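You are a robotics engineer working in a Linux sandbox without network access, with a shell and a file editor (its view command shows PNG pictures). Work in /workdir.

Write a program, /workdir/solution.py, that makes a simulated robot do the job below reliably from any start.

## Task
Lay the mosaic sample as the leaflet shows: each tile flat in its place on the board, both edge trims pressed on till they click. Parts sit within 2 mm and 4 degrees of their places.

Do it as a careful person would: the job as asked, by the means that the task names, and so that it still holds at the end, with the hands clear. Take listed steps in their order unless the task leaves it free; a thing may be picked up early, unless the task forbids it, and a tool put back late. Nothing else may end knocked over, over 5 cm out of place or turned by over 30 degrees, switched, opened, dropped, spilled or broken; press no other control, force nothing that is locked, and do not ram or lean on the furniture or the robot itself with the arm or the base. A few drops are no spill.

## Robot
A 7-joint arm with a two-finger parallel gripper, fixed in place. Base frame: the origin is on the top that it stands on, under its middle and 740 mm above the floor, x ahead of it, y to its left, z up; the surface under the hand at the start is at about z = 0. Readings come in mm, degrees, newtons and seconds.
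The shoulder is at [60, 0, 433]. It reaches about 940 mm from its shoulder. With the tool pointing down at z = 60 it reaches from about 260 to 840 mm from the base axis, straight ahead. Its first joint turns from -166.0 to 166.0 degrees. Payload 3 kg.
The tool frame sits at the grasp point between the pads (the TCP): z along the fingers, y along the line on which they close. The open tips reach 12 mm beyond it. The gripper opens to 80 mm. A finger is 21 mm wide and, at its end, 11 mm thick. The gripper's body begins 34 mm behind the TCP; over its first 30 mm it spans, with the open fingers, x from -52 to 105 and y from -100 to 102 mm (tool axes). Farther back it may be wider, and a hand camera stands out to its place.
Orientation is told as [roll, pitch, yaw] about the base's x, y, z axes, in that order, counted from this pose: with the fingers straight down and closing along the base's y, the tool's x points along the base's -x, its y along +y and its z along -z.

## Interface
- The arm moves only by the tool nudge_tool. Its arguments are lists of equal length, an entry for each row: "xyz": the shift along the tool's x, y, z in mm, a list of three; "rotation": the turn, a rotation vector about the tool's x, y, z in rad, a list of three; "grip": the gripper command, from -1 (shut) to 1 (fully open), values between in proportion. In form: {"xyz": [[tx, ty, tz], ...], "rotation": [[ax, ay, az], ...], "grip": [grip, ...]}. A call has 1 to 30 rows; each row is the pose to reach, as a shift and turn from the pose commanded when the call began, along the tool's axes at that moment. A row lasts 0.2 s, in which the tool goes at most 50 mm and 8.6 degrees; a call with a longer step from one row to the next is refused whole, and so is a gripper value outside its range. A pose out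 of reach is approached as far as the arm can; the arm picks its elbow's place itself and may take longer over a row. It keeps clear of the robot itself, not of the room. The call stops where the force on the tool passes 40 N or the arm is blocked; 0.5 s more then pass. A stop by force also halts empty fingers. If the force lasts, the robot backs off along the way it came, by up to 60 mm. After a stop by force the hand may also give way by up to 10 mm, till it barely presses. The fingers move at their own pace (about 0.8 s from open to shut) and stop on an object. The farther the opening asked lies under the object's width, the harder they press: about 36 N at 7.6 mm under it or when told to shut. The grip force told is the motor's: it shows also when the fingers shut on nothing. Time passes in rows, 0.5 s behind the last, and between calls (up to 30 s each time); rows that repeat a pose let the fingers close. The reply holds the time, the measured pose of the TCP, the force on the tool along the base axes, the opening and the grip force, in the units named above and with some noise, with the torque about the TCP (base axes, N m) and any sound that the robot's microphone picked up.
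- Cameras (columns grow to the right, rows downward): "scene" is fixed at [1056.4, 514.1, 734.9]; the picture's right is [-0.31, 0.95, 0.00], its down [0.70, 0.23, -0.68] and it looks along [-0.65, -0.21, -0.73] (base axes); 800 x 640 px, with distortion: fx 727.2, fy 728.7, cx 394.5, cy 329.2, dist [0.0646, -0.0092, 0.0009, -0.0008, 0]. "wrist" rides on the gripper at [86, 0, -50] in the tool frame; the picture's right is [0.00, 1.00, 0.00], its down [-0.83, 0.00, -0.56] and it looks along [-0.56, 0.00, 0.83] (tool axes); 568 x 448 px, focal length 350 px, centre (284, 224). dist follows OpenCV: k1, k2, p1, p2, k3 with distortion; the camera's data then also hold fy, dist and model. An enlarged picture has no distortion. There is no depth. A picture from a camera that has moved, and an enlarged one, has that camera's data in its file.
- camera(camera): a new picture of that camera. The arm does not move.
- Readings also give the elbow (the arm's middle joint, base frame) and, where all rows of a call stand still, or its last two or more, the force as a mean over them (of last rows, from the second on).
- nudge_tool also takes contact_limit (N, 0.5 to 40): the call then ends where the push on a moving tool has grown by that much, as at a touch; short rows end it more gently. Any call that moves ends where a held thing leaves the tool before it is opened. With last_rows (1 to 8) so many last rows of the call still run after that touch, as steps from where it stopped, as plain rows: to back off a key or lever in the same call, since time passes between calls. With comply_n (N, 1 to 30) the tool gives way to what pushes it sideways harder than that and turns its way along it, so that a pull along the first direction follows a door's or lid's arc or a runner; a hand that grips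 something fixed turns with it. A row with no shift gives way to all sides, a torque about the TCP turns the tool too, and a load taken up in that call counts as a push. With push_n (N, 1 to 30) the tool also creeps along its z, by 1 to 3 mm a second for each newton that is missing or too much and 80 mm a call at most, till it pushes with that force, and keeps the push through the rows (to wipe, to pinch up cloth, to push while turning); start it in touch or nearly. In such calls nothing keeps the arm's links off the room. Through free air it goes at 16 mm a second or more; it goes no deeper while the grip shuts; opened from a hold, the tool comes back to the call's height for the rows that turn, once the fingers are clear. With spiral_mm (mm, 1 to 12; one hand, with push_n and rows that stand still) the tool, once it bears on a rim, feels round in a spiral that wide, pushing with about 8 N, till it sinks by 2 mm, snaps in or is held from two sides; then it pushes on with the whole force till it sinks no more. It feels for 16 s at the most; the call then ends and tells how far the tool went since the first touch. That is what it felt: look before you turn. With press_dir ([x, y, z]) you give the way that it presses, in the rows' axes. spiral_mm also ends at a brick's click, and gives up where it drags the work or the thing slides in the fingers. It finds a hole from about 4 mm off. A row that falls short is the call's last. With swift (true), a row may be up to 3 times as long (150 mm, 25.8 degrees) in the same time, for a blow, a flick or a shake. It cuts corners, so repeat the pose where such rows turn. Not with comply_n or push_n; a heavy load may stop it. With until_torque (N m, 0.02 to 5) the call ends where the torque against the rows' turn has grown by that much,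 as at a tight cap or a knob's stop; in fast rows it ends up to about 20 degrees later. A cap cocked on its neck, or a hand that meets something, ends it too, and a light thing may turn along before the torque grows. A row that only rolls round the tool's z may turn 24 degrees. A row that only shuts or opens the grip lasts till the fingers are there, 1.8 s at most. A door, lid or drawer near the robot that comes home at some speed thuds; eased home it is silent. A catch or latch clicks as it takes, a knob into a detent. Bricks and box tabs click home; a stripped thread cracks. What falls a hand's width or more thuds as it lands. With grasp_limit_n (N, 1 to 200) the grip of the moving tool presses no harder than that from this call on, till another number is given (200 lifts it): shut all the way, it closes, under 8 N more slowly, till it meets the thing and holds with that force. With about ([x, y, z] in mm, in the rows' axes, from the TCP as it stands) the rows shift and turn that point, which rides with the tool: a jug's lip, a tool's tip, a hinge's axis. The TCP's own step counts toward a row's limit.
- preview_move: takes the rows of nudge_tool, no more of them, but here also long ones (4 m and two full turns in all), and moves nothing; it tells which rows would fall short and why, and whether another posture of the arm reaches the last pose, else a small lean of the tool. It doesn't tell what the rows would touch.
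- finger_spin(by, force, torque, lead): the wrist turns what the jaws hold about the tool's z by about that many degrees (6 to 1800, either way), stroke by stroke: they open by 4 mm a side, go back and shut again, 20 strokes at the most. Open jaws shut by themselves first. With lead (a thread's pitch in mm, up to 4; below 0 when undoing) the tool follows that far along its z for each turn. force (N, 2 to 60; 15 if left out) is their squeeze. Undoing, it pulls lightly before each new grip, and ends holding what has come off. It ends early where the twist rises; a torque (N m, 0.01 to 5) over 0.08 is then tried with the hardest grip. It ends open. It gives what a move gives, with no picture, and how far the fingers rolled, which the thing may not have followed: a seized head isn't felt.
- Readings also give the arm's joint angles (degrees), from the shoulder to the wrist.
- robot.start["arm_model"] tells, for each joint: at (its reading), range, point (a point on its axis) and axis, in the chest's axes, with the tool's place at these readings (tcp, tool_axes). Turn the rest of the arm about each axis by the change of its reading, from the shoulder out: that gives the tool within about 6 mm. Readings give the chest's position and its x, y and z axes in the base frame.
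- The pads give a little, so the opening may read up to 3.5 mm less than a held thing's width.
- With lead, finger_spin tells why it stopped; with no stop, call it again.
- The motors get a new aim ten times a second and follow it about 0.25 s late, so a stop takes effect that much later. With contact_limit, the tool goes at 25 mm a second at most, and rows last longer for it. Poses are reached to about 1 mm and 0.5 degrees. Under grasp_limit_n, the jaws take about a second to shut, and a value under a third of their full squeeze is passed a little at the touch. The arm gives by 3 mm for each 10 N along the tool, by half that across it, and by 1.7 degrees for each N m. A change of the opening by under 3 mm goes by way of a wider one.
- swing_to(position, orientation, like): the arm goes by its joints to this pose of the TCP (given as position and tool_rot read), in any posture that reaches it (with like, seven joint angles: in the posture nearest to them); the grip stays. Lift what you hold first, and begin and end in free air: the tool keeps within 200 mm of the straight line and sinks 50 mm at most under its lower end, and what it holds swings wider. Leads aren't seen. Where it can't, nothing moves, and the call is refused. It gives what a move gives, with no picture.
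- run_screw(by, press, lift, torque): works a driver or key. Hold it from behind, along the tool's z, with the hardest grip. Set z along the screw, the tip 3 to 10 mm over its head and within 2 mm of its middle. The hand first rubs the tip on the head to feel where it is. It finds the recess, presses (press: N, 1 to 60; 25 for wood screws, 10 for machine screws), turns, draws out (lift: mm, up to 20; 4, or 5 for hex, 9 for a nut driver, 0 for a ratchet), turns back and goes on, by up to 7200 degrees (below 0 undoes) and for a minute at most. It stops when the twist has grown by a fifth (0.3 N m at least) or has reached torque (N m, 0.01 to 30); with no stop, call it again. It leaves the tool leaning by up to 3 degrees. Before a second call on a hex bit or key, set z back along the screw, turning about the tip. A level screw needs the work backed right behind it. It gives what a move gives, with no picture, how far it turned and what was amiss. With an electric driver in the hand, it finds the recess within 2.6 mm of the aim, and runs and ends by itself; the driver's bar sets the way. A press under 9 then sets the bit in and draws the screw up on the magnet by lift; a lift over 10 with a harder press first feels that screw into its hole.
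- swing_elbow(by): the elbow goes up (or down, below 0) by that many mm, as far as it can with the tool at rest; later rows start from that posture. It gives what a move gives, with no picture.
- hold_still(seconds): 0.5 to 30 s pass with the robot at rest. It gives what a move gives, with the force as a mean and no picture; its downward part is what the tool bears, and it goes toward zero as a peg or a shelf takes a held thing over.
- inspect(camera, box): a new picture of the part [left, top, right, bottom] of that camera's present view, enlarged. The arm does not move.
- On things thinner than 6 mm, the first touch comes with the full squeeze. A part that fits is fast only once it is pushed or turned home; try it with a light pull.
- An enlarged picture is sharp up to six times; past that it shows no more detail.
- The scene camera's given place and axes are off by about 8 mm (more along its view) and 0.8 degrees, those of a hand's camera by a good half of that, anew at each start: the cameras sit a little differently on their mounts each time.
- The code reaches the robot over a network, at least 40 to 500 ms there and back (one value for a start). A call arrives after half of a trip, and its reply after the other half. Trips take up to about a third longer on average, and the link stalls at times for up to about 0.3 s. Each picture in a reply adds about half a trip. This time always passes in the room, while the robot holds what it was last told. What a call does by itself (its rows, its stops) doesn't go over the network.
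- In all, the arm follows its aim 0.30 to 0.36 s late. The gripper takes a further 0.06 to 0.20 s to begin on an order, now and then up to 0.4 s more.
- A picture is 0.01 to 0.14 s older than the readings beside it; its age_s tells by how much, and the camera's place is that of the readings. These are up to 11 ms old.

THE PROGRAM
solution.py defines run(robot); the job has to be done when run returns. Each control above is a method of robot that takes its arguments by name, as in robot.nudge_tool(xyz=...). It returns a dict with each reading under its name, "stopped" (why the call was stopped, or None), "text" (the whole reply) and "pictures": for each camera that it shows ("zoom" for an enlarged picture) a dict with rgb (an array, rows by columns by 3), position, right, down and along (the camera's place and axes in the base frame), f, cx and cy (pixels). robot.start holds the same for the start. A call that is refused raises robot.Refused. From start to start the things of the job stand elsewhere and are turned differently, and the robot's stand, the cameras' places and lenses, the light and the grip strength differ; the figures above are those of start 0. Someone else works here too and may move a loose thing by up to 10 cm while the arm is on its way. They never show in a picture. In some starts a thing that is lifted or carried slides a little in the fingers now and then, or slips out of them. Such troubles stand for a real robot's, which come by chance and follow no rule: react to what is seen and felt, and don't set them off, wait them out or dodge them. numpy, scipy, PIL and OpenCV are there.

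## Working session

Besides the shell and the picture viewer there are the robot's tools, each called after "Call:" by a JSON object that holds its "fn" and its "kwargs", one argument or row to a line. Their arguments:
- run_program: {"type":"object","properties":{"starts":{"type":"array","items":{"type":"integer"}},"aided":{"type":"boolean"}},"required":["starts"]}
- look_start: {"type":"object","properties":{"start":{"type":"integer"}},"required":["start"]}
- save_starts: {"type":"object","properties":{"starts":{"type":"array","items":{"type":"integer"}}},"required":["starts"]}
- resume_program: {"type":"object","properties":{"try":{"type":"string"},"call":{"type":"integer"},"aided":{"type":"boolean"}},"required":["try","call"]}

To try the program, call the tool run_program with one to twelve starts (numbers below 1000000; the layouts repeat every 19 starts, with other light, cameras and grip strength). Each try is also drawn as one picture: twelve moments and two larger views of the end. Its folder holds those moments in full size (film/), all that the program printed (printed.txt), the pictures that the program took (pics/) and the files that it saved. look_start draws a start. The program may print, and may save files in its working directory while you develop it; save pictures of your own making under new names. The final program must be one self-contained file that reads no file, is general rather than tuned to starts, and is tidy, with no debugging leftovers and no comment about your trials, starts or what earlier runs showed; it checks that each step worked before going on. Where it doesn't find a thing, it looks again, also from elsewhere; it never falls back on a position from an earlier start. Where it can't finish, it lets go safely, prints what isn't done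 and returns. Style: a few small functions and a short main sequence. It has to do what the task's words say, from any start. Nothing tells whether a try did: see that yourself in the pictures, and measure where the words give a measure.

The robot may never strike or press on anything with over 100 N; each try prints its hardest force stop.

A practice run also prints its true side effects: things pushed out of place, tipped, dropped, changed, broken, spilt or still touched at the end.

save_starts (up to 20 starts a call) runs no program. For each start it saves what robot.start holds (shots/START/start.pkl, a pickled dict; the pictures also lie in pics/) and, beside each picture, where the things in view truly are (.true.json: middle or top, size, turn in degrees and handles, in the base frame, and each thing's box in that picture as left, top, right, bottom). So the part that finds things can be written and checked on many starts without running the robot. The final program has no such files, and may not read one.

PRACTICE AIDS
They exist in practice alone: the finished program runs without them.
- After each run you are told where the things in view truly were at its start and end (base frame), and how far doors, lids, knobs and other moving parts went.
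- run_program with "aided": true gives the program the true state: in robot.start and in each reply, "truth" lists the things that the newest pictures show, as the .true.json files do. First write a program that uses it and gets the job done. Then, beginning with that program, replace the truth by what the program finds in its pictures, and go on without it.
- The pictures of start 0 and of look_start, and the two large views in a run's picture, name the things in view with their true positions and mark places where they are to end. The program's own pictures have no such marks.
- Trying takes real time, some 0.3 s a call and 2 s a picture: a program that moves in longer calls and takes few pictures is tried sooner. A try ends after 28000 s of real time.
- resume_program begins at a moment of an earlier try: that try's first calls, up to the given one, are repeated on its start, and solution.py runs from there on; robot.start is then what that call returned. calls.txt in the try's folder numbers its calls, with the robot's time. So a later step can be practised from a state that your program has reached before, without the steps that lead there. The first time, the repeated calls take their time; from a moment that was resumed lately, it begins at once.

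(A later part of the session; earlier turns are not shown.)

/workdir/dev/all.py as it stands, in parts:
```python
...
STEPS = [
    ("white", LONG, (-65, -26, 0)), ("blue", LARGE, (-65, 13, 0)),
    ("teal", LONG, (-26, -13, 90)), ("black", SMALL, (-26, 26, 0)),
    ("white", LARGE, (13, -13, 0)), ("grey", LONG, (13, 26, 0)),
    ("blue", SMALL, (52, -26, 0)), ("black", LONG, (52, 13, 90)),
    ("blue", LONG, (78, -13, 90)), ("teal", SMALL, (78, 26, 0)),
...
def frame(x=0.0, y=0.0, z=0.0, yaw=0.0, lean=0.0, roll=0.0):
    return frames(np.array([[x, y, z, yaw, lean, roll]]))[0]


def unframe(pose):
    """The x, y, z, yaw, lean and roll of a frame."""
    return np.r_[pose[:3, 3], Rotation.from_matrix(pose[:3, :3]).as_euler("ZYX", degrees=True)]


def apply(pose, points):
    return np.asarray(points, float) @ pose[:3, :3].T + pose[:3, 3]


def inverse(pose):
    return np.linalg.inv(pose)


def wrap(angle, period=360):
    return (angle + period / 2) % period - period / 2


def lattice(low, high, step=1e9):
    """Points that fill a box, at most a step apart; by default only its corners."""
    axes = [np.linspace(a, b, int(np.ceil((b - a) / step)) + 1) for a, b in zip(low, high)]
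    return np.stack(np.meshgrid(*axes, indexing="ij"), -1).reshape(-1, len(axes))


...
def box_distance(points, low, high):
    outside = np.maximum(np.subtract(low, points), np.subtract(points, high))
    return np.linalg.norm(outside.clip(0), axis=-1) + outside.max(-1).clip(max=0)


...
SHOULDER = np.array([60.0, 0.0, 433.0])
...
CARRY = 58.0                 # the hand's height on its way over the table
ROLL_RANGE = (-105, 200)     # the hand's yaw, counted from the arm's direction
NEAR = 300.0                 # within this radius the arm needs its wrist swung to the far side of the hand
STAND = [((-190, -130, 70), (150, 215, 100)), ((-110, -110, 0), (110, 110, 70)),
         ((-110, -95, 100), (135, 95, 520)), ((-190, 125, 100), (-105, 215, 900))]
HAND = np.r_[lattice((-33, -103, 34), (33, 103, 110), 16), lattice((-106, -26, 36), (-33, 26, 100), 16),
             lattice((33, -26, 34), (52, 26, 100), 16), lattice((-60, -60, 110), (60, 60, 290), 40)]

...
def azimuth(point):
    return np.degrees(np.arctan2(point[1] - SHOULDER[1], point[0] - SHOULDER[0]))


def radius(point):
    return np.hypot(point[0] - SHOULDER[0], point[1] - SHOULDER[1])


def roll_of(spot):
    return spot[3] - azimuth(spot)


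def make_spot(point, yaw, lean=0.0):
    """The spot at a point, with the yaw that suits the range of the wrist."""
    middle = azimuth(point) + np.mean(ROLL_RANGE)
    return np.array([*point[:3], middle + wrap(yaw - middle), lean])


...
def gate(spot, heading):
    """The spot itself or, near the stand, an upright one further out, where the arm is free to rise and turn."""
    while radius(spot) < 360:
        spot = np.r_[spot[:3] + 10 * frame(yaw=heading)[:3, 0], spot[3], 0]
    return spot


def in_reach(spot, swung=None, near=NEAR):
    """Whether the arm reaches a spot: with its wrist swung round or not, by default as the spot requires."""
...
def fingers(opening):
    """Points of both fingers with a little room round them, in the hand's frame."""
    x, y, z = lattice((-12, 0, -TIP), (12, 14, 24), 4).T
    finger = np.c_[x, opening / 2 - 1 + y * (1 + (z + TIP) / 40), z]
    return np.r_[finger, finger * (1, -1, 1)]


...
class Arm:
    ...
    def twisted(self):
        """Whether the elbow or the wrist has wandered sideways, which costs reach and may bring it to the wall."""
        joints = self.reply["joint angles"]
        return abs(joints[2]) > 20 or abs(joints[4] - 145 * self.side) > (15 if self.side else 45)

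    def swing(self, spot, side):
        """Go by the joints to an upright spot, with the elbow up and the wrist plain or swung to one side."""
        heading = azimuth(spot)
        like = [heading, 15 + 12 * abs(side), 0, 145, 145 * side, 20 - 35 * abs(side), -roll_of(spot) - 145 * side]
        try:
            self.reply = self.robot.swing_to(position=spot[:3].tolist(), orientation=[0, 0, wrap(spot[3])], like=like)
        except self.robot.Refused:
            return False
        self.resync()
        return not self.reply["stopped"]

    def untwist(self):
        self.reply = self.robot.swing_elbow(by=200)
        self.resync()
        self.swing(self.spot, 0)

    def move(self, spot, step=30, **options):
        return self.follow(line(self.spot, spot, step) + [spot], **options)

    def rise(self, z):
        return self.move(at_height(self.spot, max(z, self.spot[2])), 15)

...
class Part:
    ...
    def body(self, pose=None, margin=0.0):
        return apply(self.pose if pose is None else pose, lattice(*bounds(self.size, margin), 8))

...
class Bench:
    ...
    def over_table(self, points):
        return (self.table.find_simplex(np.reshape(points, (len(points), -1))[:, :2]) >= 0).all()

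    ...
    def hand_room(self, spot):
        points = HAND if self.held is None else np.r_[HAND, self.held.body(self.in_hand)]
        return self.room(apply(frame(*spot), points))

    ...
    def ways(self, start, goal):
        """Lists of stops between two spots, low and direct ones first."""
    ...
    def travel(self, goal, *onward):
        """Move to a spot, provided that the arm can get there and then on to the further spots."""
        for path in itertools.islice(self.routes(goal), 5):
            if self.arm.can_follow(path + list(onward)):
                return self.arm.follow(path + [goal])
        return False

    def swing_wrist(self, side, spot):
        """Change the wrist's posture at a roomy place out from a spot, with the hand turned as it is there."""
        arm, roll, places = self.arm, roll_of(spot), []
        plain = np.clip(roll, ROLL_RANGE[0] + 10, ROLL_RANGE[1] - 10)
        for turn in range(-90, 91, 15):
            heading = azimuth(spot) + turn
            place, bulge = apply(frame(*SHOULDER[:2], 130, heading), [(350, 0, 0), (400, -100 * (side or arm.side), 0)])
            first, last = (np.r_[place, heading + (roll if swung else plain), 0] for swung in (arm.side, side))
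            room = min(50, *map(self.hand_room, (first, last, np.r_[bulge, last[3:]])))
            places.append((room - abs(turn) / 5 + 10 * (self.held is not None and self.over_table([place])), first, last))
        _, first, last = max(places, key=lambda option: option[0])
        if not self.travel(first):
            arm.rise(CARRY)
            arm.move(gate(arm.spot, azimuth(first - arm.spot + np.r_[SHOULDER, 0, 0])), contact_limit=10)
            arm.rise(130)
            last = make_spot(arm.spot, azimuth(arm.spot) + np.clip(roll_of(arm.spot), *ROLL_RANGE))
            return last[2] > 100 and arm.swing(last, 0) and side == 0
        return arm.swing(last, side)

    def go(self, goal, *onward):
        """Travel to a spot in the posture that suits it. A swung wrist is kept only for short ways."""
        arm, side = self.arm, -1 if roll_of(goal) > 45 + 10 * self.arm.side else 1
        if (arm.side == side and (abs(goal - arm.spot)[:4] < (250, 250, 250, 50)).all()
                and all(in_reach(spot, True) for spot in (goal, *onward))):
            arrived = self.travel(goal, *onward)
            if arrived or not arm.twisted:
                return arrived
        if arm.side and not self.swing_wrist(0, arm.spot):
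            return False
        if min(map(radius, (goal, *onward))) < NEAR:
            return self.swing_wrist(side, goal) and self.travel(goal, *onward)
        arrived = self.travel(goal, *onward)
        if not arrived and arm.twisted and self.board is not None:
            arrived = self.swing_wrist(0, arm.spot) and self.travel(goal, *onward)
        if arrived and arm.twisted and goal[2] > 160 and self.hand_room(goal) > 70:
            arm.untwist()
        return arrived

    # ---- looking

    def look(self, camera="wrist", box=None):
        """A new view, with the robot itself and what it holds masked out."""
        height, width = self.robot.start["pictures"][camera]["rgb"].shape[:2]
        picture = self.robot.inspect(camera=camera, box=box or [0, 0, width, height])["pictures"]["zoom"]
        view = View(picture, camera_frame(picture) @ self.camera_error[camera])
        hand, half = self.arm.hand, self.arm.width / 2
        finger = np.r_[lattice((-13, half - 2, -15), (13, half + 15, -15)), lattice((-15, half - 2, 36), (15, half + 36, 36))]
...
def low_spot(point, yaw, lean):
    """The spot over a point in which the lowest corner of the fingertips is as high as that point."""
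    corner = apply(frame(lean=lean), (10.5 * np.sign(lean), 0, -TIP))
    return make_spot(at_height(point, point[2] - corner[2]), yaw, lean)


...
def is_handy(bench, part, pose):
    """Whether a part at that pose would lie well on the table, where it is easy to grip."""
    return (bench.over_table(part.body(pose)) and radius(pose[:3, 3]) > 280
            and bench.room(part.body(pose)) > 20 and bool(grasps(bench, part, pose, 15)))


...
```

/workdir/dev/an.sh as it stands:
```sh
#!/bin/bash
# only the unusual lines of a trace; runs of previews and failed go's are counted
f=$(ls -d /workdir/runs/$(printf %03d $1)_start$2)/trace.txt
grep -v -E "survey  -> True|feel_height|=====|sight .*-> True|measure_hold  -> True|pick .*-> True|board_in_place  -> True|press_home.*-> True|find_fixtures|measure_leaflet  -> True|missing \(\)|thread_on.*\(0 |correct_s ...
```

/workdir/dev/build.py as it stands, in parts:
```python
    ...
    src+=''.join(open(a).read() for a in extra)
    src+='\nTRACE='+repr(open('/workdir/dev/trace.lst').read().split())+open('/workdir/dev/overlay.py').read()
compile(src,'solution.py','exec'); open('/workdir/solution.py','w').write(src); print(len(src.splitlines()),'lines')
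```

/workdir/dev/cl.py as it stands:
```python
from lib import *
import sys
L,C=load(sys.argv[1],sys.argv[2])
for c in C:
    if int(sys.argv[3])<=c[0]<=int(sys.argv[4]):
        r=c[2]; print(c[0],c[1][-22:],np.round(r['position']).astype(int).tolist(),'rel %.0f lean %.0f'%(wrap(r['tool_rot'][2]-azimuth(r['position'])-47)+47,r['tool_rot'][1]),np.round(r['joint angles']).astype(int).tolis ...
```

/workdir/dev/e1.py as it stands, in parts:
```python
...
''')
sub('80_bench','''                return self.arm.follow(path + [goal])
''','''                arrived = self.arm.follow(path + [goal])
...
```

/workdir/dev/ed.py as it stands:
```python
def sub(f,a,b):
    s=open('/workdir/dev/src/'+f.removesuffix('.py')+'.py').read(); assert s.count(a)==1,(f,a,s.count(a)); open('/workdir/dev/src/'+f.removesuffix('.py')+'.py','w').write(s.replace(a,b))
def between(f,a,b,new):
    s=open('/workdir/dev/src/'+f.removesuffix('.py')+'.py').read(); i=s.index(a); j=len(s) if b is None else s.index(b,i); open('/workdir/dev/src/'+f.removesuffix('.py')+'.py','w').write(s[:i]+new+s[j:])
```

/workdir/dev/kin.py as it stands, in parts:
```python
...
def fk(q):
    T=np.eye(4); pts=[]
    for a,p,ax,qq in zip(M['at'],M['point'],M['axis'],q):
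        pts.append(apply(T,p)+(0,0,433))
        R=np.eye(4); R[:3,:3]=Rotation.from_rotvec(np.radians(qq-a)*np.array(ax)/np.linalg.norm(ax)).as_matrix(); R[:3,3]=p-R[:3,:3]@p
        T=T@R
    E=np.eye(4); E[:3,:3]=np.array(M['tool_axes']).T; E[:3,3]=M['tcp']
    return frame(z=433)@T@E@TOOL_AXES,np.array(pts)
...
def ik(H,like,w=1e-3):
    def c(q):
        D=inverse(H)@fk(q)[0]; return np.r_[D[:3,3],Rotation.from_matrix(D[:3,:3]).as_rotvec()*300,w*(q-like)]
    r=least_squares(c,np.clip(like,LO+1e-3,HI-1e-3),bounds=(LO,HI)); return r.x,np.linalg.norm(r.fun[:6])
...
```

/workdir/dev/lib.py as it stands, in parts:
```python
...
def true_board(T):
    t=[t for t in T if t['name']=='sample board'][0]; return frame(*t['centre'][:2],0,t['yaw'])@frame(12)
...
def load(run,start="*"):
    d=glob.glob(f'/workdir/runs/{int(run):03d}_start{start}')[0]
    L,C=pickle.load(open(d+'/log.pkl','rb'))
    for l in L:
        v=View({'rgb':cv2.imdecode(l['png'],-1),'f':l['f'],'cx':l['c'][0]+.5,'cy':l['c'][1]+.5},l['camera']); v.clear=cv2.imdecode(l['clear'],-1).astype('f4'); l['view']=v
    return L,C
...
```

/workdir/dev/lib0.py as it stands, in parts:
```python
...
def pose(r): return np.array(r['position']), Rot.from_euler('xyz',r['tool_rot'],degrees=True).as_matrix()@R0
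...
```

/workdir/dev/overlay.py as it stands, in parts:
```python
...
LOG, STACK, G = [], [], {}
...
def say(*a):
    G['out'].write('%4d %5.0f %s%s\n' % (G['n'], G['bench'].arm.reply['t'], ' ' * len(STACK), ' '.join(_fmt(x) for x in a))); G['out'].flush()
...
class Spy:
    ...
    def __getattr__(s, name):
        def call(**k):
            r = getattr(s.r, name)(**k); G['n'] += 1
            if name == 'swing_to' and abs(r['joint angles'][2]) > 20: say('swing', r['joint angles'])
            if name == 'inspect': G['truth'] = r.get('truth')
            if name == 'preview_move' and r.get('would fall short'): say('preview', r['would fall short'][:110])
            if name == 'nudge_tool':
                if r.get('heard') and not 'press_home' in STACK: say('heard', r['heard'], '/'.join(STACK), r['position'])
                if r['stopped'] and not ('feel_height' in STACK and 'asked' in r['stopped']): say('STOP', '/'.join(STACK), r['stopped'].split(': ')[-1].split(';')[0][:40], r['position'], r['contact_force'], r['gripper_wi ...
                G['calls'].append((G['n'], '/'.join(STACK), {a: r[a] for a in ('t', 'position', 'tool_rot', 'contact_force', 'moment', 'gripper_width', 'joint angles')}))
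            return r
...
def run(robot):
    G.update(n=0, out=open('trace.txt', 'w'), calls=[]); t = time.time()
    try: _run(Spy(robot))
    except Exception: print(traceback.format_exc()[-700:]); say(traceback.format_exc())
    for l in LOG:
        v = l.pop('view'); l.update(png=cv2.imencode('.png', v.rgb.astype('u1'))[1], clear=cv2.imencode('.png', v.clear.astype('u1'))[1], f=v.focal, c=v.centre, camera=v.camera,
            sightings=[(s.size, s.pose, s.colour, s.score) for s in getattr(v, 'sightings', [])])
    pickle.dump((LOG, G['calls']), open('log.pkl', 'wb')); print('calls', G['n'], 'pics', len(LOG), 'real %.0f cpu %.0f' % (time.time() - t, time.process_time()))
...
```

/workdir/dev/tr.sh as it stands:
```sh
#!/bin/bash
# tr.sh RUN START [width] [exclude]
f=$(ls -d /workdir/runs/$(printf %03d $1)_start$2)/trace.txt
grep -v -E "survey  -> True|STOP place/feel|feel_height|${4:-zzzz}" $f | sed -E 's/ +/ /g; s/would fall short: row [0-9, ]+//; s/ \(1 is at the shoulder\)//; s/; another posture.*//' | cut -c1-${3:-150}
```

View /workdir/v/a.png

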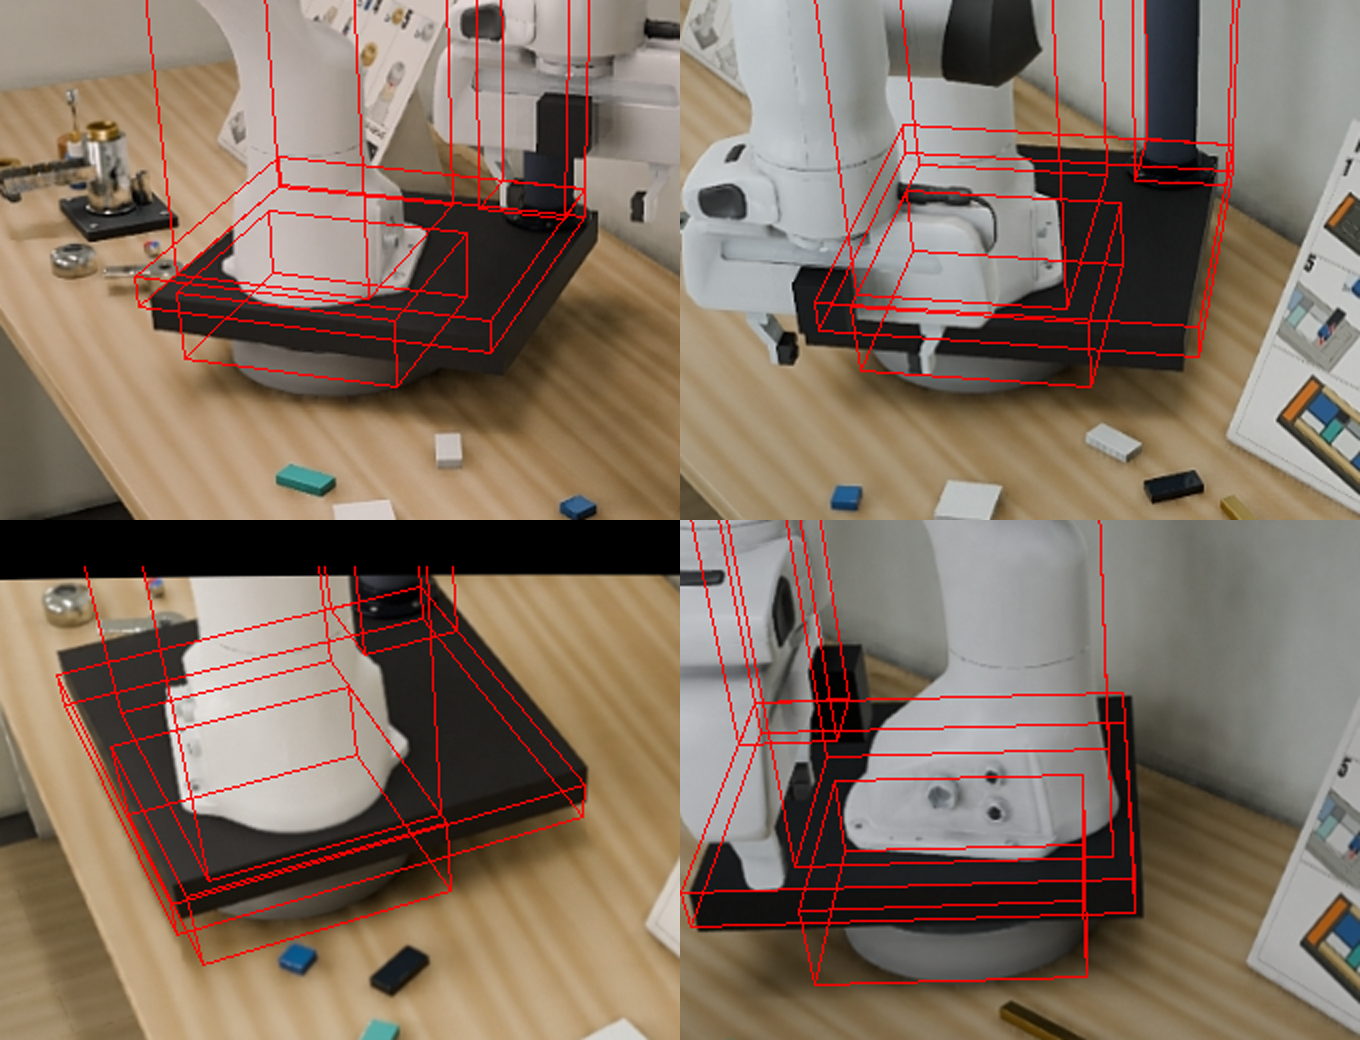

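```bash
cd /workdir/dev; cat > t14.py <<'E'
from lib import *
Y=(150,165,172,180,188,195,210)
X={0:(229,217,210,209,212,215,225),-12:(216,201,194,187,188,195,214),-20:(209,191,184,179,182,185,207),-25:(205,185,176,173,176,181,205)}
for name,H in dict(old=HAND,new=np.r_[lattice((-33,-103,34),(33,103,110),8),lattice((33,-55,34),(52,55,110),8)],
   new2=np.r_[lattice((-33,-103,34),(33,103,110),8),lattice((33,-55,34),(50,55,70),8),lattice((33,-45,70),(56,45,110),8)]).items():
    print(name)
    for lean in X:
        out=[]
        for y,x in zip(Y,X[lean]):
            s=low_spot(np.array((x,-40,2.5)),y,lean); out.append(box_distance(apply(frame(*s),H),*STAND[0]).min())
        print(lean,np.round(out))
E
python3 t14.py
```

```text
old
0 [-1.  9.  5.  7.  7.  6. -5.]
-12 [-2.  5. -0. -3. -4. -1. -4.]
-20 [-5.  3. -2. -4. -4. -5. -5.]
-25 [-4. -1. -5. -4. -5. -4. -4.]
new
0 [-1.  3.  1.  7.  3.  1. -5.]
-12 [-3. -2. -4. -4. -8. -7. -5.]
-20 [ -5.  -4.  -5.  -4.  -7. -10.  -5.]
-25 [-4. -7. -8. -7. -8. -9. -4.]
new2
0 [-1.  1. -2.  3.  0. -1. -5.]
-12 [-3. -1. -2. -3. -7. -5. -5.]
-20 [-5. -3. -4. -3. -6. -9. -5.]
-25 [-4. -6. -6. -5. -6. -7. -4.]
```

```bash
cd /workdir/dev; cat > t14.py <<'E'
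from lib import *
Y=(150,165,172,180,188,195,210)
X={0:(229,217,210,209,212,215,225),-12:(216,201,194,187,188,195,214),-20:(209,191,184,179,182,185,207),-25:(205,185,176,173,176,181,205)}
R=[]
for px,py,pz in itertools.product((50,53,56,59),(35,45,55),(34,45,55,65,75)):
    H=np.r_[lattice((-33,-103,34),(33,103,110),16),lattice((33,-py,pz),(px,py,110),16)]
    r=np.array([[box_distance(apply(frame(*low_spot(np.array((x,-40,2.5)),y,lean)),H),*STAND[0]).min() for y,x in zip(Y,X[lean])] for lean in X])
    R.append((r.std(),px,py,pz,r))
R.sort(key=lambda a:a[0])
for a in R[:4]: print(a[:4]); print(a[4].round())
E
python3 t14.py
```

```text
(np.float64(2.5319244267394967), 56, 55, 65)
[[-1. -1. -3.  3. -1. -3. -5.]
 [-2. -3. -5. -4. -8. -8. -4.]
 [-5. -2. -2. -1. -2. -5. -5.]
 [-4.  0.  0.  0.  0. -4. -4.]]
(np.float64(2.6425176428940778), 56, 45, 65)
[[-1.  1. -2.  3.  0. -1. -5.]
 [-2. -1. -3. -4. -8. -7. -4.]
 [-5. -0. -2. -1. -2. -5. -5.]
 [-4.  1.  0.  0.  0. -4. -4.]]
(np.float64(2.7361896775240018), 59, 45, 65)
[[-1. -2. -5.  0. -3. -4. -5.]
 [-2. -3. -6. -7. -8. -8. -4.]
 [-5. -1. -1. -1. -1. -5. -5.]
 [-4.  2.  2.  2.  2. -4. -4.]]
(np.float64(2.7786462043022064), 59, 35, 65)
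[[-1.  1. -3.  0. -1. -1. -5.]
 [-2. -1. -5. -7. -8. -7. -4.]
 [-5. -0. -1. -1. -1. -5. -5.]
 [-4.  2.  2.  2.  2. -4. -4.]]
```

```bash
cd /workdir/dev; python3 - <<'E'
from ed import *
sub('70_arm','lattice((33, -26, 34), (52, 26, 100), 16)','lattice((33, -50, 62), (56, 50, 110), 16)')
sub('70_arm','''        like = [heading, 15 + 12 * abs(side), 0, 145, 145 * side, 20 - 35 * abs(side), -roll_of(spot) - 145 * side]''',
'''        like = [heading + 10 * side, 26, 0, 152, 150 * side, 2, 10 * side - roll_of(spot) - 150 * side]''')
sub('70_arm','abs(joints[4] - 145 * self.side) > (15 if self.side else 45)','abs(joints[4] - 150 * self.side) > (25 if self.side else 45)')
sub('80_bench','''        points = HAND if self.held is None else np.r_[HAND, self.held.body(self.in_hand)]
        return self.room(apply(frame(*spot), points))''','''        ends = fingers(self.arm.opening)[::7] if self.held is None else self.held.body(self.in_hand)
        return self.room(apply(frame(*spot), np.r_[HAND, ends]))''')
between('80_bench','    def swing_wrist(','    # ---- looking','''    def swing_wrist(self, side, spot):
        """Swing the hand round the upright forearm, which keeps it level, at a roomy place near a spot."""
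        arm, roll, places = self.arm, roll_of(spot), []
        plain = np.clip(roll, ROLL_RANGE[0] + 10, ROLL_RANGE[1] - 10)
        for turn in range(-120, 121, 10):
            heading = azimuth(spot) + turn
            inner, outer, bulge = (np.r_[apply(frame(*SHOULDER[:2], 90, heading), point), heading + yaw, 0] for point, yaw in
                                   (((220, 0, 0), roll), ((400, 0, 0), plain), ((320, 70 * (side or arm.side), 0), plain)))
            room = min(50, *map(self.hand_room, (inner, outer, bulge)))
            places.append((room - abs(turn) / 5 + 10 * (self.held is not None and self.over_table([outer])), inner, outer))
        _, inner, outer = max(places, key=lambda option: option[0])
        first, last = (inner if swung else outer for swung in (arm.side, side))
        if self.travel(first):
            arm.swing(first, arm.side)
            return side == arm.side or arm.swing(last, side)
        arm.rise(CARRY)
        arm.move(gate(arm.spot, azimuth(outer[:3] - arm.spot[:3] + SHOULDER)), contact_limit=10)
        arm.rise(130)
        upright = make_spot(arm.spot, azimuth(arm.spot) + np.clip(roll_of(arm.spot), *ROLL_RANGE))
        return upright[2] > 100 and arm.swing(upright, 0) and side == 0

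    def go(self, goal, *onward):
        """Travel to a spot in the posture that suits it. A swung wrist is kept only for short ways."""
        arm, side = self.arm, -1 if roll_of(goal) > 45 + 10 * self.arm.side else 1
        near = min(map(radius, (goal, *onward))) < NEAR
        if (arm.side == side and (near or self.held is not None) and all(in_reach(spot, True) for spot in (goal, *onward))
                and (abs(goal - arm.spot)[:4] < (250, 250, 250, 50)).all()):
            arrived = self.travel(goal, *onward)
            if arrived or not arm.twisted:
                return arrived
        if arm.side and not self.swing_wrist(0, arm.spot):
            return False
        if near:
            return self.swing_wrist(side, goal) and self.travel(goal, *onward)
        arrived = self.travel(goal, *onward)
        if not arrived and arm.twisted and self.board is not None:
            arrived = self.swing_wrist(0, arm.spot) and self.travel(goal, *onward)
        if arrived and arm.twisted and goal[2] > 160 and self.hand_room(goal) > 70:
            arm.untwist()
        return arrived

''')
sub('90_job','radius(pose[:3, 3]) > 280','radius(pose[:3, 3]) > NEAR + 15')
s=open('overlay.py').read()
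s=s.replace('''            r = getattr(s.r, name)(**k); G['n'] += 1
            if name == 'swing_to' and abs(r['joint angles'][2]) > 20: say('swing', r['joint angles'])''','''            try: r = getattr(s.r, name)(**k); G['n'] += 1
            except s.Refused as e: say('REFUSED', name, k.get('position'), np.round(G['bench'].arm.reply['joint angles']), str(e)[:40]); raise
            if name == 'swing_to': G['calls'].append((G['n'], 'SWING', {a: r[a] for a in ('t', 'position', 'tool_rot', 'contact_force', 'moment', 'gripper_width', 'joint angles')}))''')
s=s.replace("cv2.imencode('.png', v.rgb.astype('u1'))[1]","cv2.imencode('.jpg', v.rgb.astype('u1'), [cv2.IMWRITE_JPEG_QUALITY, 98, cv2.IMWRITE_JPEG_SAMPLING_FACTOR, cv2.IMWRITE_JPEG_SAMPLING_FACTOR_444])[1]")
open('overlay.py','w').write(s)
E
python3 -c "
import cv2; print(cv2.IMWRITE_JPEG_SAMPLING_FACTOR_444)
from kin import *
for side in (1,-1):
    a,_=ik(frame(280,0,90,45-60*side),np.array([10*side,26,0,152,150*side,2,10*side-(45-60*side)-150*side]),1e-2); b,_=ik(frame(460,0,90,45-60*side),np.array([0,26,0,152,0,2,-(45-60*side)]),1e-2)
    print(side,a.round(),b.round(),fk((a+b)/2)[0][:3,3].round())
"; ./an.sh 27 38 150 | sed -n '/teal small tile G/,$p' | grep -v noted | head -30;  ./an.sh 27 44 150 | grep -v -E "swing|set_down|go failed" | head -30; ./an.sh 27 49 150 | grep -v -E "swing|set_down|go failed" | head -30; ./tr.sh 27 43 150 | grep -B4 -A6 "pick grey"
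```

```text
1118481
1 [  12.   26.   -0.  154.  151.    0. -125.] [  0.  27.   0. 151.   0.   2.  15.] [393. -49.  89.]
-1 [ -12.   26.    0.  154. -151.    0.   35.] [   0.   27.    0.  151.    0.    2. -105.] [393.  49.  89.]
1110 1393 pick teal small tile G[569.3 631.4 17.4 75.3 -20. ] o37.0 -> False 
1115 1402 set_down -> None 
1150 1449 press_home teal small tile -> False ((3.50) ) 
1153 1454 change_on_board teal small tile -> [388.3 142.1 28. 45. 0. 0. ] 0.48 
1163 1469 fit_freely teal small tile [388.3 142.1 28. 45. 0. 0. ] -> None (0.14 3) [5.4]
1183 1506 sight teal small tile -> False [4.8]
1228 1608 find_dropped teal small tile -> None [68.3]
1269 1702 TROUBLE the teal small tile is nowhere to be seen
1322 1790 shove gold edge trim -> True 
1366 1855 press_home gold edge trim -> False ((0.10 0.30 1.10) snap) 
1369 1857 change_on_board gold edge trim -> [473.8 227.6 28. 45. 0. 0. ] 0.69 
1383 1878 fit_freely gold edge trim [473.8 227.6 28. 45. 0. 0. ] -> [473.5 228.5 26.7 46.4 0.6 2.9] (0.46 3) [4.5]
1383 1878 find_dropped gold edge trim -> None [5.2]
1425 1945 press_home teal long tile -> False ((-5.30) ) 
1512 2073 change_on_board teal long tile -> None 0.15 
1529 2094 sight teal long tile -> False 
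1545 2121 fit_freely teal long tile [229.3 311.6 10. 129. 0. 0. ] -> [224.5 311. 8.9 126.8 -0.8 1.6] (0.62 3) [4.4]
1545 2121 find_dropped teal long tile -> None [11.8]
 32 49 measure_board 1 -> True ([ 1.29 2.78 0.3 -3.28 -0.6 -2.57 -0.35 -0.25 -0. ] 0.99 8 3) [4.5]
 89 158 STOP pick the force on the tool changed by as much (368.20 345.90 21.80) (0.00 -0.20 0.50) 63.10
 91 164 pick blue large tile G[368.6 346.2 15.5 -15.8 0. ] o63 -> False 
 685 1071 TROUBLE the black small tile could not be laid
 734 1164 pick grey long tile G[229.7 26.6 14.5 204.5 0. ] o66.2494879839376 -> False 
 813 1301 press_home blue small tile -> False ((3.80) ) 
 816 1304 change_on_board blue small tile -> [450.1 257.8 28. 0. 0. 0. ] 0.85 
 826 1324 fit_freely blue small tile [450.1 257.8 28. 0. 0. 0. ] -> [448.5 258. 28. 0.3 -10.3 -0.5] (0.51 3) [4.3]
 826 1324 find_dropped blue small tile -> None [4.6]
 834 1341 press_home blue small tile -> False ((3.80) ) 
 840 1356 pick blue small tile G[447.8 258. 35. 179.6 0. ] o37.0 -> False 
 850 1374 change_on_board blue small tile -> [469.6 316.3 28. 36. 0. 0. ] 0.68 
 860 1393 fit_freely blue small tile [469.6 316.3 28. 36. 0. 0. ] -> None (0.14 3) [5.4]
 873 1422 fit_freely blue small tile [448.3 337.5 10. 7.3 0. 0. ] -> [448.1 338.2 9.4 7.6 0.2 -0.7] (0.56 3) [5.2]
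 873 1422 find_dropped blue small tile -> None [11.8]
1094 1807 STOP place/thread_on the force on the tool changed by as much (514.80 279.90 40.10) (-0.90 -0.70 -0.60) 13.50
1107 1829 thread_on [514.27 278.95 58. 179.55 0. ] -> None (1.30 38.40) 
1132 1873 shove gold edge trim -> False 
1194 1980 pick gold edge trim G[174.6 262.3 15.5 258.7 0. ] o31.086623917842587 -> False 
1312 2186 press_home black small tile -> False ((-4.70) ) 
1393 2327 change_on_board black small tile -> [460.6 245.8 28. 45. 0. 0. ] 0.33 
1403 2346 fit_freely black small tile [460.6 245.8 28. 45. 0. 0. ] -> None (0.22 3) [4.9]
1423 2387 sight black small tile -> False 
1437 2414 fit_freely black small tile [315.1 316.3 10. 36. 0. 0. ] -> [312.7 317.6 9.7 33.4 0. -0.5] (0.52 3) [4.8]
1437 2414 find_dropped black small tile -> None [15.1]
 30 49 measure_board 1 -> True ([ 2.33 -0.06 -0.53 -2.54 -1.3 6.36 0.23 0.29 -0.01] 0.99 8 4) [5.0]
 343 524 pick white long tile G[211.9 -70.2 17.4 146.7 -20. ] o67.28320352552232 -> False 
 466 735 pick white long tile G[ 195.6 -88.7 17.4 -164.9 -20. ] o48.26767558112564 -> False 
 587 948 press_home white long tile -> False ((3.70) ) 
 592 955 change_on_board white long tile -> [ 482.2 -258.7 28. 9. 0. 0. ] 0.89 
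 602 975 fit_freely white long tile [ 482.2 -258.7 28. 9. 0. 0. ] -> [ 481.5 -259.2 27.7 8.5 -0.3 10.3] (0.60 3) [5.2]
 602 975 find_dropped white long tile -> None [5.5]
 610 994 press_home white long tile -> False ((3.40) ) 
 616 1010 pick white long tile G[ 481.7 -260. 35. 8.6 0. ] o37.0 -> False 
 624 1026 change_on_board white long tile -> [ 599.2 -309.7 28. 12. 0. 0. ] 0.70 
 634 1048 fit_freely white long tile [ 599.2 -309.7 28. 12. 0. 0. ] -> None (0.21 3) [5.7]
 647 1081 fit_freely white long tile [ 621.1 -318.9 10. 10.6 0. 0. ] -> [ 621.5 -318.9 9.8 10.5 0. -0.1] (0.61 3) [5.2]
 647 1081 find_dropped white long tile -> None [13.0]
 722 1215 pick blue large tile G[682.3 -14.9 15.5 110.4 0. ] o63 -> False 
1061 1781 pick black small tile G[ 803.6 -298.1 17.4 170.7 20. ] o32.91706013930628 -> False 
1158 1955 pick grey long tile G[ 837.5 -150.9 16.4 182.4 12. ] o37.0 -> False 
1443 2444 shove gold edge trim -> True 
 501 791 board_in_place -> True ([0.07 0.63 0.23] [0.08 0.05 0.07] 1.00) 
 518 820 press_home white large tile -> True ((0.10) ) 
 521 824 ===== 5 grey long tile [ 623.1 -143. 10. 153. 0. 0. ]
 524 829 sight grey long tile -> True (1.00 True [-0.05 -0.44 -0.97] [ 621.3 -141.1 10. 151.7 0. 0. ]) 
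 534 849 pick grey long tile G[ 621.3 -141.1 15.5 -28.3 0. ] o37 -> False 
 546 869 sight grey long tile -> True (1.00 True [ 0.01 -0.43 -0.97] [ 657.8 -201.9 10. 148.2 0. 0. ]) 
 555 884 measure_hold -> True (-0.20 0.45) 
 556 886 pick grey long tile G[ 657.8 -201.9 15.5 148.2 0. ] o37 -> True 
 559 892 board_in_place -> True ([0.38 0.58 0.17] [0.07 0.04 0.05] 0.99) 
 574 916 press_home grey long tile -> True ((-0.20) ) 
 579 924 ===== 6 blue small tile [ 54.6 -230. 10. 27. 0. 0. ]
 583 932 swing (-76.40 30.20 -21.80 132.70 -149.20 -21.60 -61.40)
 586 939 sight blue small tile -> True (0.99 True [-0.23 -0.58 0.29] [ 53.7 -231.6 10. 29. 0. 0. ]) 
 593 951 measure_hold -> True (0.27 0.46) 
```

```bash
cd /workdir/dev; ./tr.sh 27 49 150 "preview|swing| go " | sed -n '/^ 466 /,/^ 700/p' | head -30; python3 cl.py 27 49 555 624; ./tr.sh 27 44 150 "preview|swing| go " | grep -B8 -A3 "^ 813"; ./tr.sh 27 38 150 "preview|swing| go " | grep -B8 -A3 "^1150"
```

```text
 466 735 pick white long tile G[ 195.6 -88.7 17.4 -164.9 -20. ] o48.26767558112564 -> False 
 469 739 STOP set_down the force on the tool changed by as much (354.90 -168.70 20.80) (0.70 0.80 -0.10) 22.00
 471 747 set_down -> None 
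 474 750 sight white long tile -> True (1.00 True [ 0.45 -0.4 -1.01] [ 353.1 -171.1 10. 58.6 0. 0. ]) 
 486 771 measure_hold -> True (1.34 0.49) 
 487 774 pick white long tile G[ 353.1 -171.1 15.5 -121.4 0. ] o37 -> True 
 498 794 set_down -> None 
 501 797 sight white long tile -> True (1.00 True [ 0.41 -0.41 -1.12] [ 342.2 -136.8 10. 63.3 0. 0. ]) 
 509 811 measure_hold -> True (0.99 0.48) 
 510 814 pick white long tile G[ 342.2 -136.8 15.5 -116.7 0. ] o37 -> True 
 519 826 STOP set_down the force on the tool changed by as much (335.00 -152.30 17.50) (0.50 -0.40 0.60) 22.40
 521 834 set_down -> None 
 524 837 sight white long tile -> True (1.00 True [ 0.41 -0.39 -0.99] [ 335. -152.4 10. 60.3 0. 0. ]) 
 533 853 measure_hold -> True (0.83 0.48) 
 534 856 pick white long tile G[ 335. -152.4 15.5 -119.7 0. ] o37 -> True 
 543 868 STOP set_down the force on the tool changed by as much (345.70 -129.90 15.30) (-0.10 -0.30 0.70) 22.10
 545 876 set_down -> None 
 548 879 sight white long tile -> True (1.00 True [ 0.4 -0.42 -1.19] [ 345.6 -130.3 10. 65.1 0. 0. ]) 
 556 894 measure_hold -> True (0.84 0.45) 
 557 897 pick white long tile G[ 345.6 -130.3 15.5 -114.9 0. ] o37 -> True 
 563 908 board_in_place -> True ([0.08 0.01 0.01] [0.04 0.08 0.06] 1.00) 
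 587 948 press_home white long tile -> False ((3.70) ) 
 592 955 change_on_board white long tile -> [ 482.2 -258.7 28. 9. 0. 0. ] 0.89 
 602 975 fit_freely white long tile [ 482.2 -258.7 28. 9. 0. 0. ] -> [ 481.5 -259.2 27.7 8.5 -0.3 10.3] (0.60 3) [5.2]
 602 975 find_dropped white long tile -> None [5.5]
 610 994 press_home white long tile -> False ((3.40) ) 
 616 1010 pick white long tile G[ 481.7 -260. 35. 8.6 0. ] o37.0 -> False 
 619 1014 STOP set_down the force on the tool changed by as much (623.70 -318.30 18.50) (-0.60 -1.00 1.50) 22.40
 621 1022 set_down -> None 
 624 1026 change_on_board white long tile -> [ 599.2 -309.7 28. 12. 0. 0. ] 0.70 
555 pick [346, -130, 16] rel -90 lean -0 [-3, 43, -6, 139, 119, 4, -12] 22.4 F1
557 pick [346, -130, 58] rel -90 lean -0 [-11, 34, 2, 146, 107, -1, -2] 22.4 F0
559 place/carry/go [376, -146, 128] rel -90 lean -0 [5, 18, -18, 159, 50, 7, 53] 22.4 F1
562 place/carry/go [482, -260, 60] rel 40 lean -0 [-44, 39, 8, 131, -26, 11, -20] 22.4 F1
564 place/settle [482, -260, 60] rel 40 lean -0 [-44, 39, 8, 131, -26, 11, -21] 22.4 F1
565 place/settle [482, -260, 60] rel 40 lean -0 [-44, 39, 8, 131, -26, 11, -21] 22.4 F1
566 place/settle [481, -260, 59] rel 40 lean -0 [-44, 39, 8, 131, -26, 11, -21] 22.4 F1
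567 place [480, -261, 41] rel 40 lean -0 [-43, 42, 6, 130, -27, 9, -20] 22.4 F1
568 place/settle [480, -260, 41] rel 40 lean -0 [-43, 42, 6, 130, -27, 9, -20] 22.4 F1
569 place/settle [481, -261, 39] rel 40 lean 0 [-43, 42, 6, 129, -26, 10, -20] 22.4 F0
570 place/settle [481, -261, 39] rel 40 lean 0 [-43, 42, 6, 129, -26, 10, -20] 22.4 F1
571 place/settle [481, -260, 40] rel 40 lean 0 [-43, 42, 6, 129, -26, 10, -20] 22.4 F0
572 place/settle [481, -260, 40] rel 40 lean 0 [-43, 42, 6, 129, -26, 10, -20] 22.4 F1
573 place/settle [481, -261, 40] rel 40 lean 0 [-43, 42, 6, 129, -26, 10, -20] 22.4 F0
574 place/settle [481, -261, 40] rel 40 lean 0 [-43, 42, 6, 129, -26, 10, -20] 22.4 F1
575 place/settle [481, -260, 38] rel 40 lean 0 [-43, 42, 6, 129, -26, 10, -20] 22.4 F0
576 place/settle [481, -260, 39] rel 40 lean 0 [-43, 42, 6, 129, -26, 10, -20] 22.4 F1
578 place [481, -260, 39] rel 40 lean 0 [-43, 42, 6, 129, -26, 10, -20] 29.3 F1
579 place [480, -261, 52] rel 40 lean 0 [-43, 40, 7, 130, -26, 11, -21] 29.3 F2
580 place/press_home [480, -261, 52] rel 40 lean 0 [-43, 40, 7, 130, -26, 11, -21] 0.5 F1
582 place/press_home/go [482, -261, 52] rel 40 lean 0 [-43, 40, 7, 130, -26, 11, -21] 0.5 F1
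583 place/press_home [482, -261, 52] rel 40 lean 0 [-43, 40, 7, 130, -26, 11, -21] 0.5 F1
584 press_home/feel_height [482, -261, 52] rel 40 lean 0 [-43, 40, 7, 130, -26, 11, -21] 0.5 F0
585 press_home/feel_height [481, -260, 42] rel 40 lean 0 [-43, 42, 6, 129, -26, 10, -20] 0.1 F1
586 press_home/feel_height [482, -260, 49] rel 40 lean 0 [-43, 41, 7, 130, -26, 11, -21] 0.1 F1
587 place/press_home [483, -261, 59] rel 40 lean 0 [-44, 39, 8, 131, -26, 12, -21] 0.1 F0
589 ped/change_on_board/go [469, -226, 199] rel 29 lean 0 [-51, 13, 20, 144, -12, 24, -20] 0.1 F1
594 _dropped/fit_freely/go [471, -259, 120] rel 32 lean -0 [-31, 27, -1, 138, 1, 15, -33] 0.1 F0
597 _dropped/fit_freely/go [487, -268, 120] rel 152 lean -0 [-58, 32, 21, 132, -32, 21, -129] 0.1 F0
600 _dropped/fit_freely/go [487, -256, 120] rel -9 lean 0 [-21, 29, -8, 135, 13, 17, 0] 0.1 F1
601 _dropped/fit_freely/go [487, -250, 122] rel -90 lean 0 [-3, 31, -22, 134, 34, 20, 65] 0.1 F1
603 press_home [487, -250, 122] rel -90 lean 0 [-3, 31, -22, 134, 34, 20, 65] 0.1 F1
605 press_home/go [482, -260, 55] rel -89 lean -0 [-11, 41, -14, 129, 40, 14, 59] 0.1 F1
606 press_home [482, -259, 55] rel -89 lean 0 [-11, 41, -14, 129, 40, 14, 59] 0.1 F1
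607 press_home/feel_height [482, -259, 55] rel -89 lean 0 [-11, 41, -14, 129, 40, 14, 59] 0.1 F1
608 press_home/feel_height [480, -261, 41] rel -88 lean 0 [-13, 43, -13, 128, 41, 13, 58] 0.1 F1
609 press_home/feel_height [480, -261, 50] rel -88 lean 0 [-12, 42, -13, 128, 41, 14, 58] 0.1 F0
610 press_home [481, -260, 58] rel -88 lean 0 [-11, 41, -14, 129, 40, 14, 59] 0.1 F1
612 go [483, -260, 59] rel 40 lean 0 [-35, 38, 2, 132, -8, 10, -34] 37.0 F0
613 pick [483, -260, 59] rel 40 lean 0 [-35, 38, 2, 132, -8, 10, -34] 37.0 F1
614 pick [484, -259, 35] rel 40 lean 0 [-34, 42, 1, 129, -8, 8, -34] 37.0 F0
615 pick [484, -259, 35] rel 40 lean 0 [-35, 42, 2, 129, -8, 8, -34] 22.4 F1
616 pick [483, -259, 70] rel 40 lean 0 [-36, 36, 3, 132, -8, 11, -34] 22.4 F0
618 set_down/go [624, -319, 58] rel 40 lean 0 [-34, 53, 4, 98, -7, 29, -36] 22.4 F1
619 set_down [624, -318, 18] rel 40 lean 0 [-33, 58, 4, 95, -7, 27, -35] 22.4 F2
620 set_down [624, -318, 18] rel 40 lean -0 [-34, 58, 4, 95, -7, 27, -36] 36.4 F1
621 set_down [622, -320, 58] rel 40 lean -0 [-34, 52, 4, 99, -7, 29, -36] 36.4 F1
623 ped/change_on_board/go [469, -229, 200] rel 30 lean 0 [-34, 12, 5, 143, -2, 24, -28] 36.4 F0
 756 1207 pick grey long tile G[410.7 105.9 15.5 132.3 0. ] o37 -> True 
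 759 1210 board_in_place -> True ([0.23 0. 0.16] [0.06 0.04 0.05] 0.86) 
 780 1244 press_home grey long tile -> True ((-0.10) ) 
 783 1248 ===== 6 blue small tile [603.1 128.8 10. 60. 0. 0. ]
 786 1254 sight blue small tile -> True (1.00 True [-0.33 -0.64 0.59] [601. 127.4 10. 59.8 0. 0. ]) 
 793 1266 measure_hold -> True (0.21 0.44) 
 794 1269 pick blue small tile G[601. 127.4 15.5 59.8 0. ] o37 -> True 
 797 1274 board_in_place -> True ([0.12 0.77 0.46] [0.08 0.06 0.06] 0.85) 
 813 1301 press_home blue small tile -> False ((3.80) ) 
 816 1304 change_on_board blue small tile -> [450.1 257.8 28. 0. 0. 0. ] 0.85 
 826 1324 fit_freely blue small tile [450.1 257.8 28. 0. 0. 0. ] -> [448.5 258. 28. 0.3 -10.3 -0.5] (0.51 3) [4.3]
 826 1324 find_dropped blue small tile -> None [4.6]
1101 1375 ===== 9 teal small tile [569.8 628.1 10. 72. 0. 0. ]
1104 1379 sight teal small tile -> True (1.00 True [ 0.01 -0.77 0.54] [569.3 631.4 10. 75.3 0. 0. ]) 
1110 1393 pick teal small tile G[569.3 631.4 17.4 75.3 -20. ] o37.0 -> False 
1115 1402 set_down -> None 
1118 1404 sight teal small tile -> True (0.99 True [-0.03 -0.83 0.59] [509.1 530.1 10. 73.9 0. 0. ]) 
1126 1416 measure_hold -> True (0.63 0.50) 
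1127 1418 pick teal small tile G[509.1 530.1 15.5 73.9 0. ] o37 -> True 
1131 1424 board_in_place -> True ([0.1 0.14 0.2 ] [0.09 0.07 0.08] 0.80) 
1150 1449 press_home teal small tile -> False ((3.50) ) 
1153 1454 change_on_board teal small tile -> [388.3 142.1 28. 45. 0. 0. ] 0.48 
1163 1469 fit_freely teal small tile [388.3 142.1 28. 45. 0. 0. ] -> None (0.14 3) [5.4]
1183 1506 sight teal small tile -> False [4.8]
```

```bash
cd /workdir/dev; cat > e7.py <<'E'
from lib import *
import sys
L,C=load(sys.argv[1],sys.argv[2])
for l in L:
    if l['tag'].endswith('held'):
        T=l['truth']; T=T['things'] if isinstance(T,dict) else T
        k=l['held']; col,size,(x,y,yaw)=STEPS[k]; place=l['board']@frame(x,y,26,yaw)
        est=l['hand']@l['in_hand']; e=unframe(inverse(l['board']@frame(x,y,26))@est)
        near=min((t for t in T if 'tile' in t['name'] or 'trim' in t['name']),key=lambda t:np.linalg.norm(np.array(t['centre'])-est[:3,3]))
        B=[t for t in T if t['name']=='sample board']
        tb=true_board(T) if B else None
        J=[c for c in C if c[0]<l['n']][-1][2]['joint angles']
        tp=frame(*near['centre'],near['yaw'])
        print(l['n'],k,col,size[:2],'est',e[:2].round(2),round(wrap(e[3],90),2),'| true-est',(apply(inverse(l['board']),near['centre'])-apply(inverse(l['board']),est[:3,3]))[:2].round(1),round(wrap(near['yaw']-unframe(est)[3],90),1),'| board est-true',None if tb is None else unframe(inverse(tb)@l['board'])[[0,1,3]].round(1),np.round(J).astype(int))
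print(T[0])
E
python3 e7.py 27 49; python3 e7.py 27 43
```

```text
577 0 white (49, 23) est [ 0.16 -0.22] -0.11 | true-est [0.1 0.2] -0.5 | board est-true [ 0.2 -0.5 -0.4] [-43  42   6 129 -26  10 -20]
695 0 white (49, 23) est [0.26 0.22] -0.41 | true-est [-2.   0.1] -0.2 | board est-true [ 0.2 -0.5 -0.4] [-36  42   2 130  -9   8 -33]
760 1 blue (49, 49) est [-0.37  0.29] -0.21 | true-est [ 0.4 -0.9] -0.4 | board est-true [ 0.2 -0.5 -0.4] [-42  41   8 132 -38   9 -97]
1038 2 teal (49, 23) est [-0.02 -0.27] -0.01 | true-est [ 0.6 -0.5] 0.4 | board est-true [ 0.2 -0.5 -0.4] [ -28   43    0  126   -1   11 -126]
1090 3 black (23, 23) est [-0.02 -0.3 ] -0.01 | true-est [-0.5  0.1] 0.4 | board est-true [ 0.2 -0.5 -0.4] [ -25   42    1  130   -2    8 -121]
1133 4 white (49, 49) est [ 0.35 -0.36] -0.21 | true-est [-0.3 -0.2] -0.4 | board est-true [ 0.2 -0.5 -0.4] [-10  47 -12 118  29  18 -54]
1190 5 grey (49, 23) est [0.14 0.3 ] 0.29 | true-est [-0.2 -0.4] 0.1 | board est-true [ 0.2 -0.5 -0.4] [-18  44  -2 124   8  12 -36]
1238 6 blue (23, 23) est [0.17 0.44] -0.01 | true-est [-0.5  0.1] 0.4 | board est-true [ 0.2 -0.5 -0.4] [-19  49  -4 111  10  21 -40]
1284 7 black (49, 23) est [0.31 0.34] 0.19 | true-est [ 0.1 -0.5] 0.2 | board est-true [ 0.2 -0.5 -0.4] [ -32   48    8  115  -20   19 -105]
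1334 8 blue (49, 23) est [-0.46 -0.15] -0.01 | true-est [ 0.2 -0.1] 0.4 | board est-true [ 0.2 -0.5 -0.4] [ -34   51   10  107  -19   24 -108]
1369 9 teal (23, 23) est [ 0.35 -0.08] -0.31 | true-est [-0.7  0.3] -0.3 | board est-true [ 0.2 -0.5 -0.4] [-16  49  -2 112   4  19 -29]
1415 10 gold (184, 14) est [ 0.62 -0.65] -0.11 | true-est [-0.9  0.2] -0.5 | board est-true [ 0.2 -0.5 -0.4] [-32  45   2 120  -4  15 -35]
1472 11 gold (184, 14) est [0.34 0.11] -0.01 | true-est [-1.4 -0.3] 0.4 | board est-true [ 0.2 -0.5 -0.4] [-28  42   4 130 -18   9 -16]
{'name': 'sample board', 'centre': [530.0, -226.0, 11.0], 'size': [228.0, 124.0, 22.0], 'yaw': 9.0, 'tilt': 0, 'foot_top_z': [0.0, 22.0]}
307 0 white (49, 23) est [-0.03  0.08] -0.21 | true-est [-0.2  0.2] 0.1 | board est-true [ 0.1 -0.2  0.1] [-53  37   9 154  29 -12 -74]
345 1 blue (49, 49) est [0.18 0.09] -0.01 | true-est [-0.3  0.2] -0.1 | board est-true [ 0.1 -0.2  0.1] [ -46   37    3  159    7  -16 -140]
431 2 teal (49, 23) est [-0.38  0.08] 0.19 | true-est [0.2 0.1] -0.3 | board est-true [ 0.1 -0.2  0.1] [ -35   44  -19  130 -120  -14  -18]
472 3 black (23, 23) est [-0.01  0.18] -0.01 | true-est [-0.1  1. ] -0.1 | board est-true [ 0.1 -0.2  0.1] [ -35   37   -6  156  -16  -13 -115]
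508 4 white (49, 49) est [0.24 0.05] -0.21 | true-est [0.6 0.1] 0.1 | board est-true [ 0.1 -0.2  0.1] [-41  37  -2 148 -17  -5 -26]
564 5 grey (49, 23) est [-0.33 -0.36] 0.29 | true-est [0.2 0.5] -0.4 | board est-true [ 0.1 -0.2  0.1] [-32  38   9 145  62  -6 -87]
697 6 blue (23, 23) est [-0.47 -0.16] -0.21 | true-est [0.3 0.2] 0.1 | board est-true [ 0.1 -0.2  0.1] [-28  39  -2 140  38   2 -68]
788 7 black (49, 23) est [-0.42 -0.14] -0.11 | true-est [0.3 0.2] 0.0 | board est-true [ 0.1 -0.2  0.1] [ -23   49  -18  116 -141  -21   18]
856 8 blue (49, 23) est [0.42 0.05] -0.11 | true-est [0.4 1. ] 0.0 | board est-true [ 0.1 -0.2  0.1] [ -35   39    0  139   -5    2 -120]
904 9 teal (23, 23) est [-0.18  0.12] -0.31 | true-est [ 1.1 -0.1] 0.2 | board est-true [ 0.1 -0.2  0.1] [-25  38   0 142  22   0 -47]
974 10 gold (184, 14) est [-0.04  0.25] -0.11 | true-est [-0.2  0.4] 0.0 | board est-true [ 0.1 -0.2  0.1] [-36  38   1 143  55  -1 -90]
1034 11 gold (184, 14) est [0.01 0.08] -0.01 | true-est [-0.1  0.6] -0.1 | board est-true [ 0.1 -0.2  0.1] [-39  37  11 155  28 -14 -58]
{'name': 'sample board', 'centre': [338.0, -235.0, 11.0], 'size': [228.0, 124.0, 22.0], 'yaw': 0.0, 'tilt': 0, 'foot_top_z': [0.0, 22.0]}
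```

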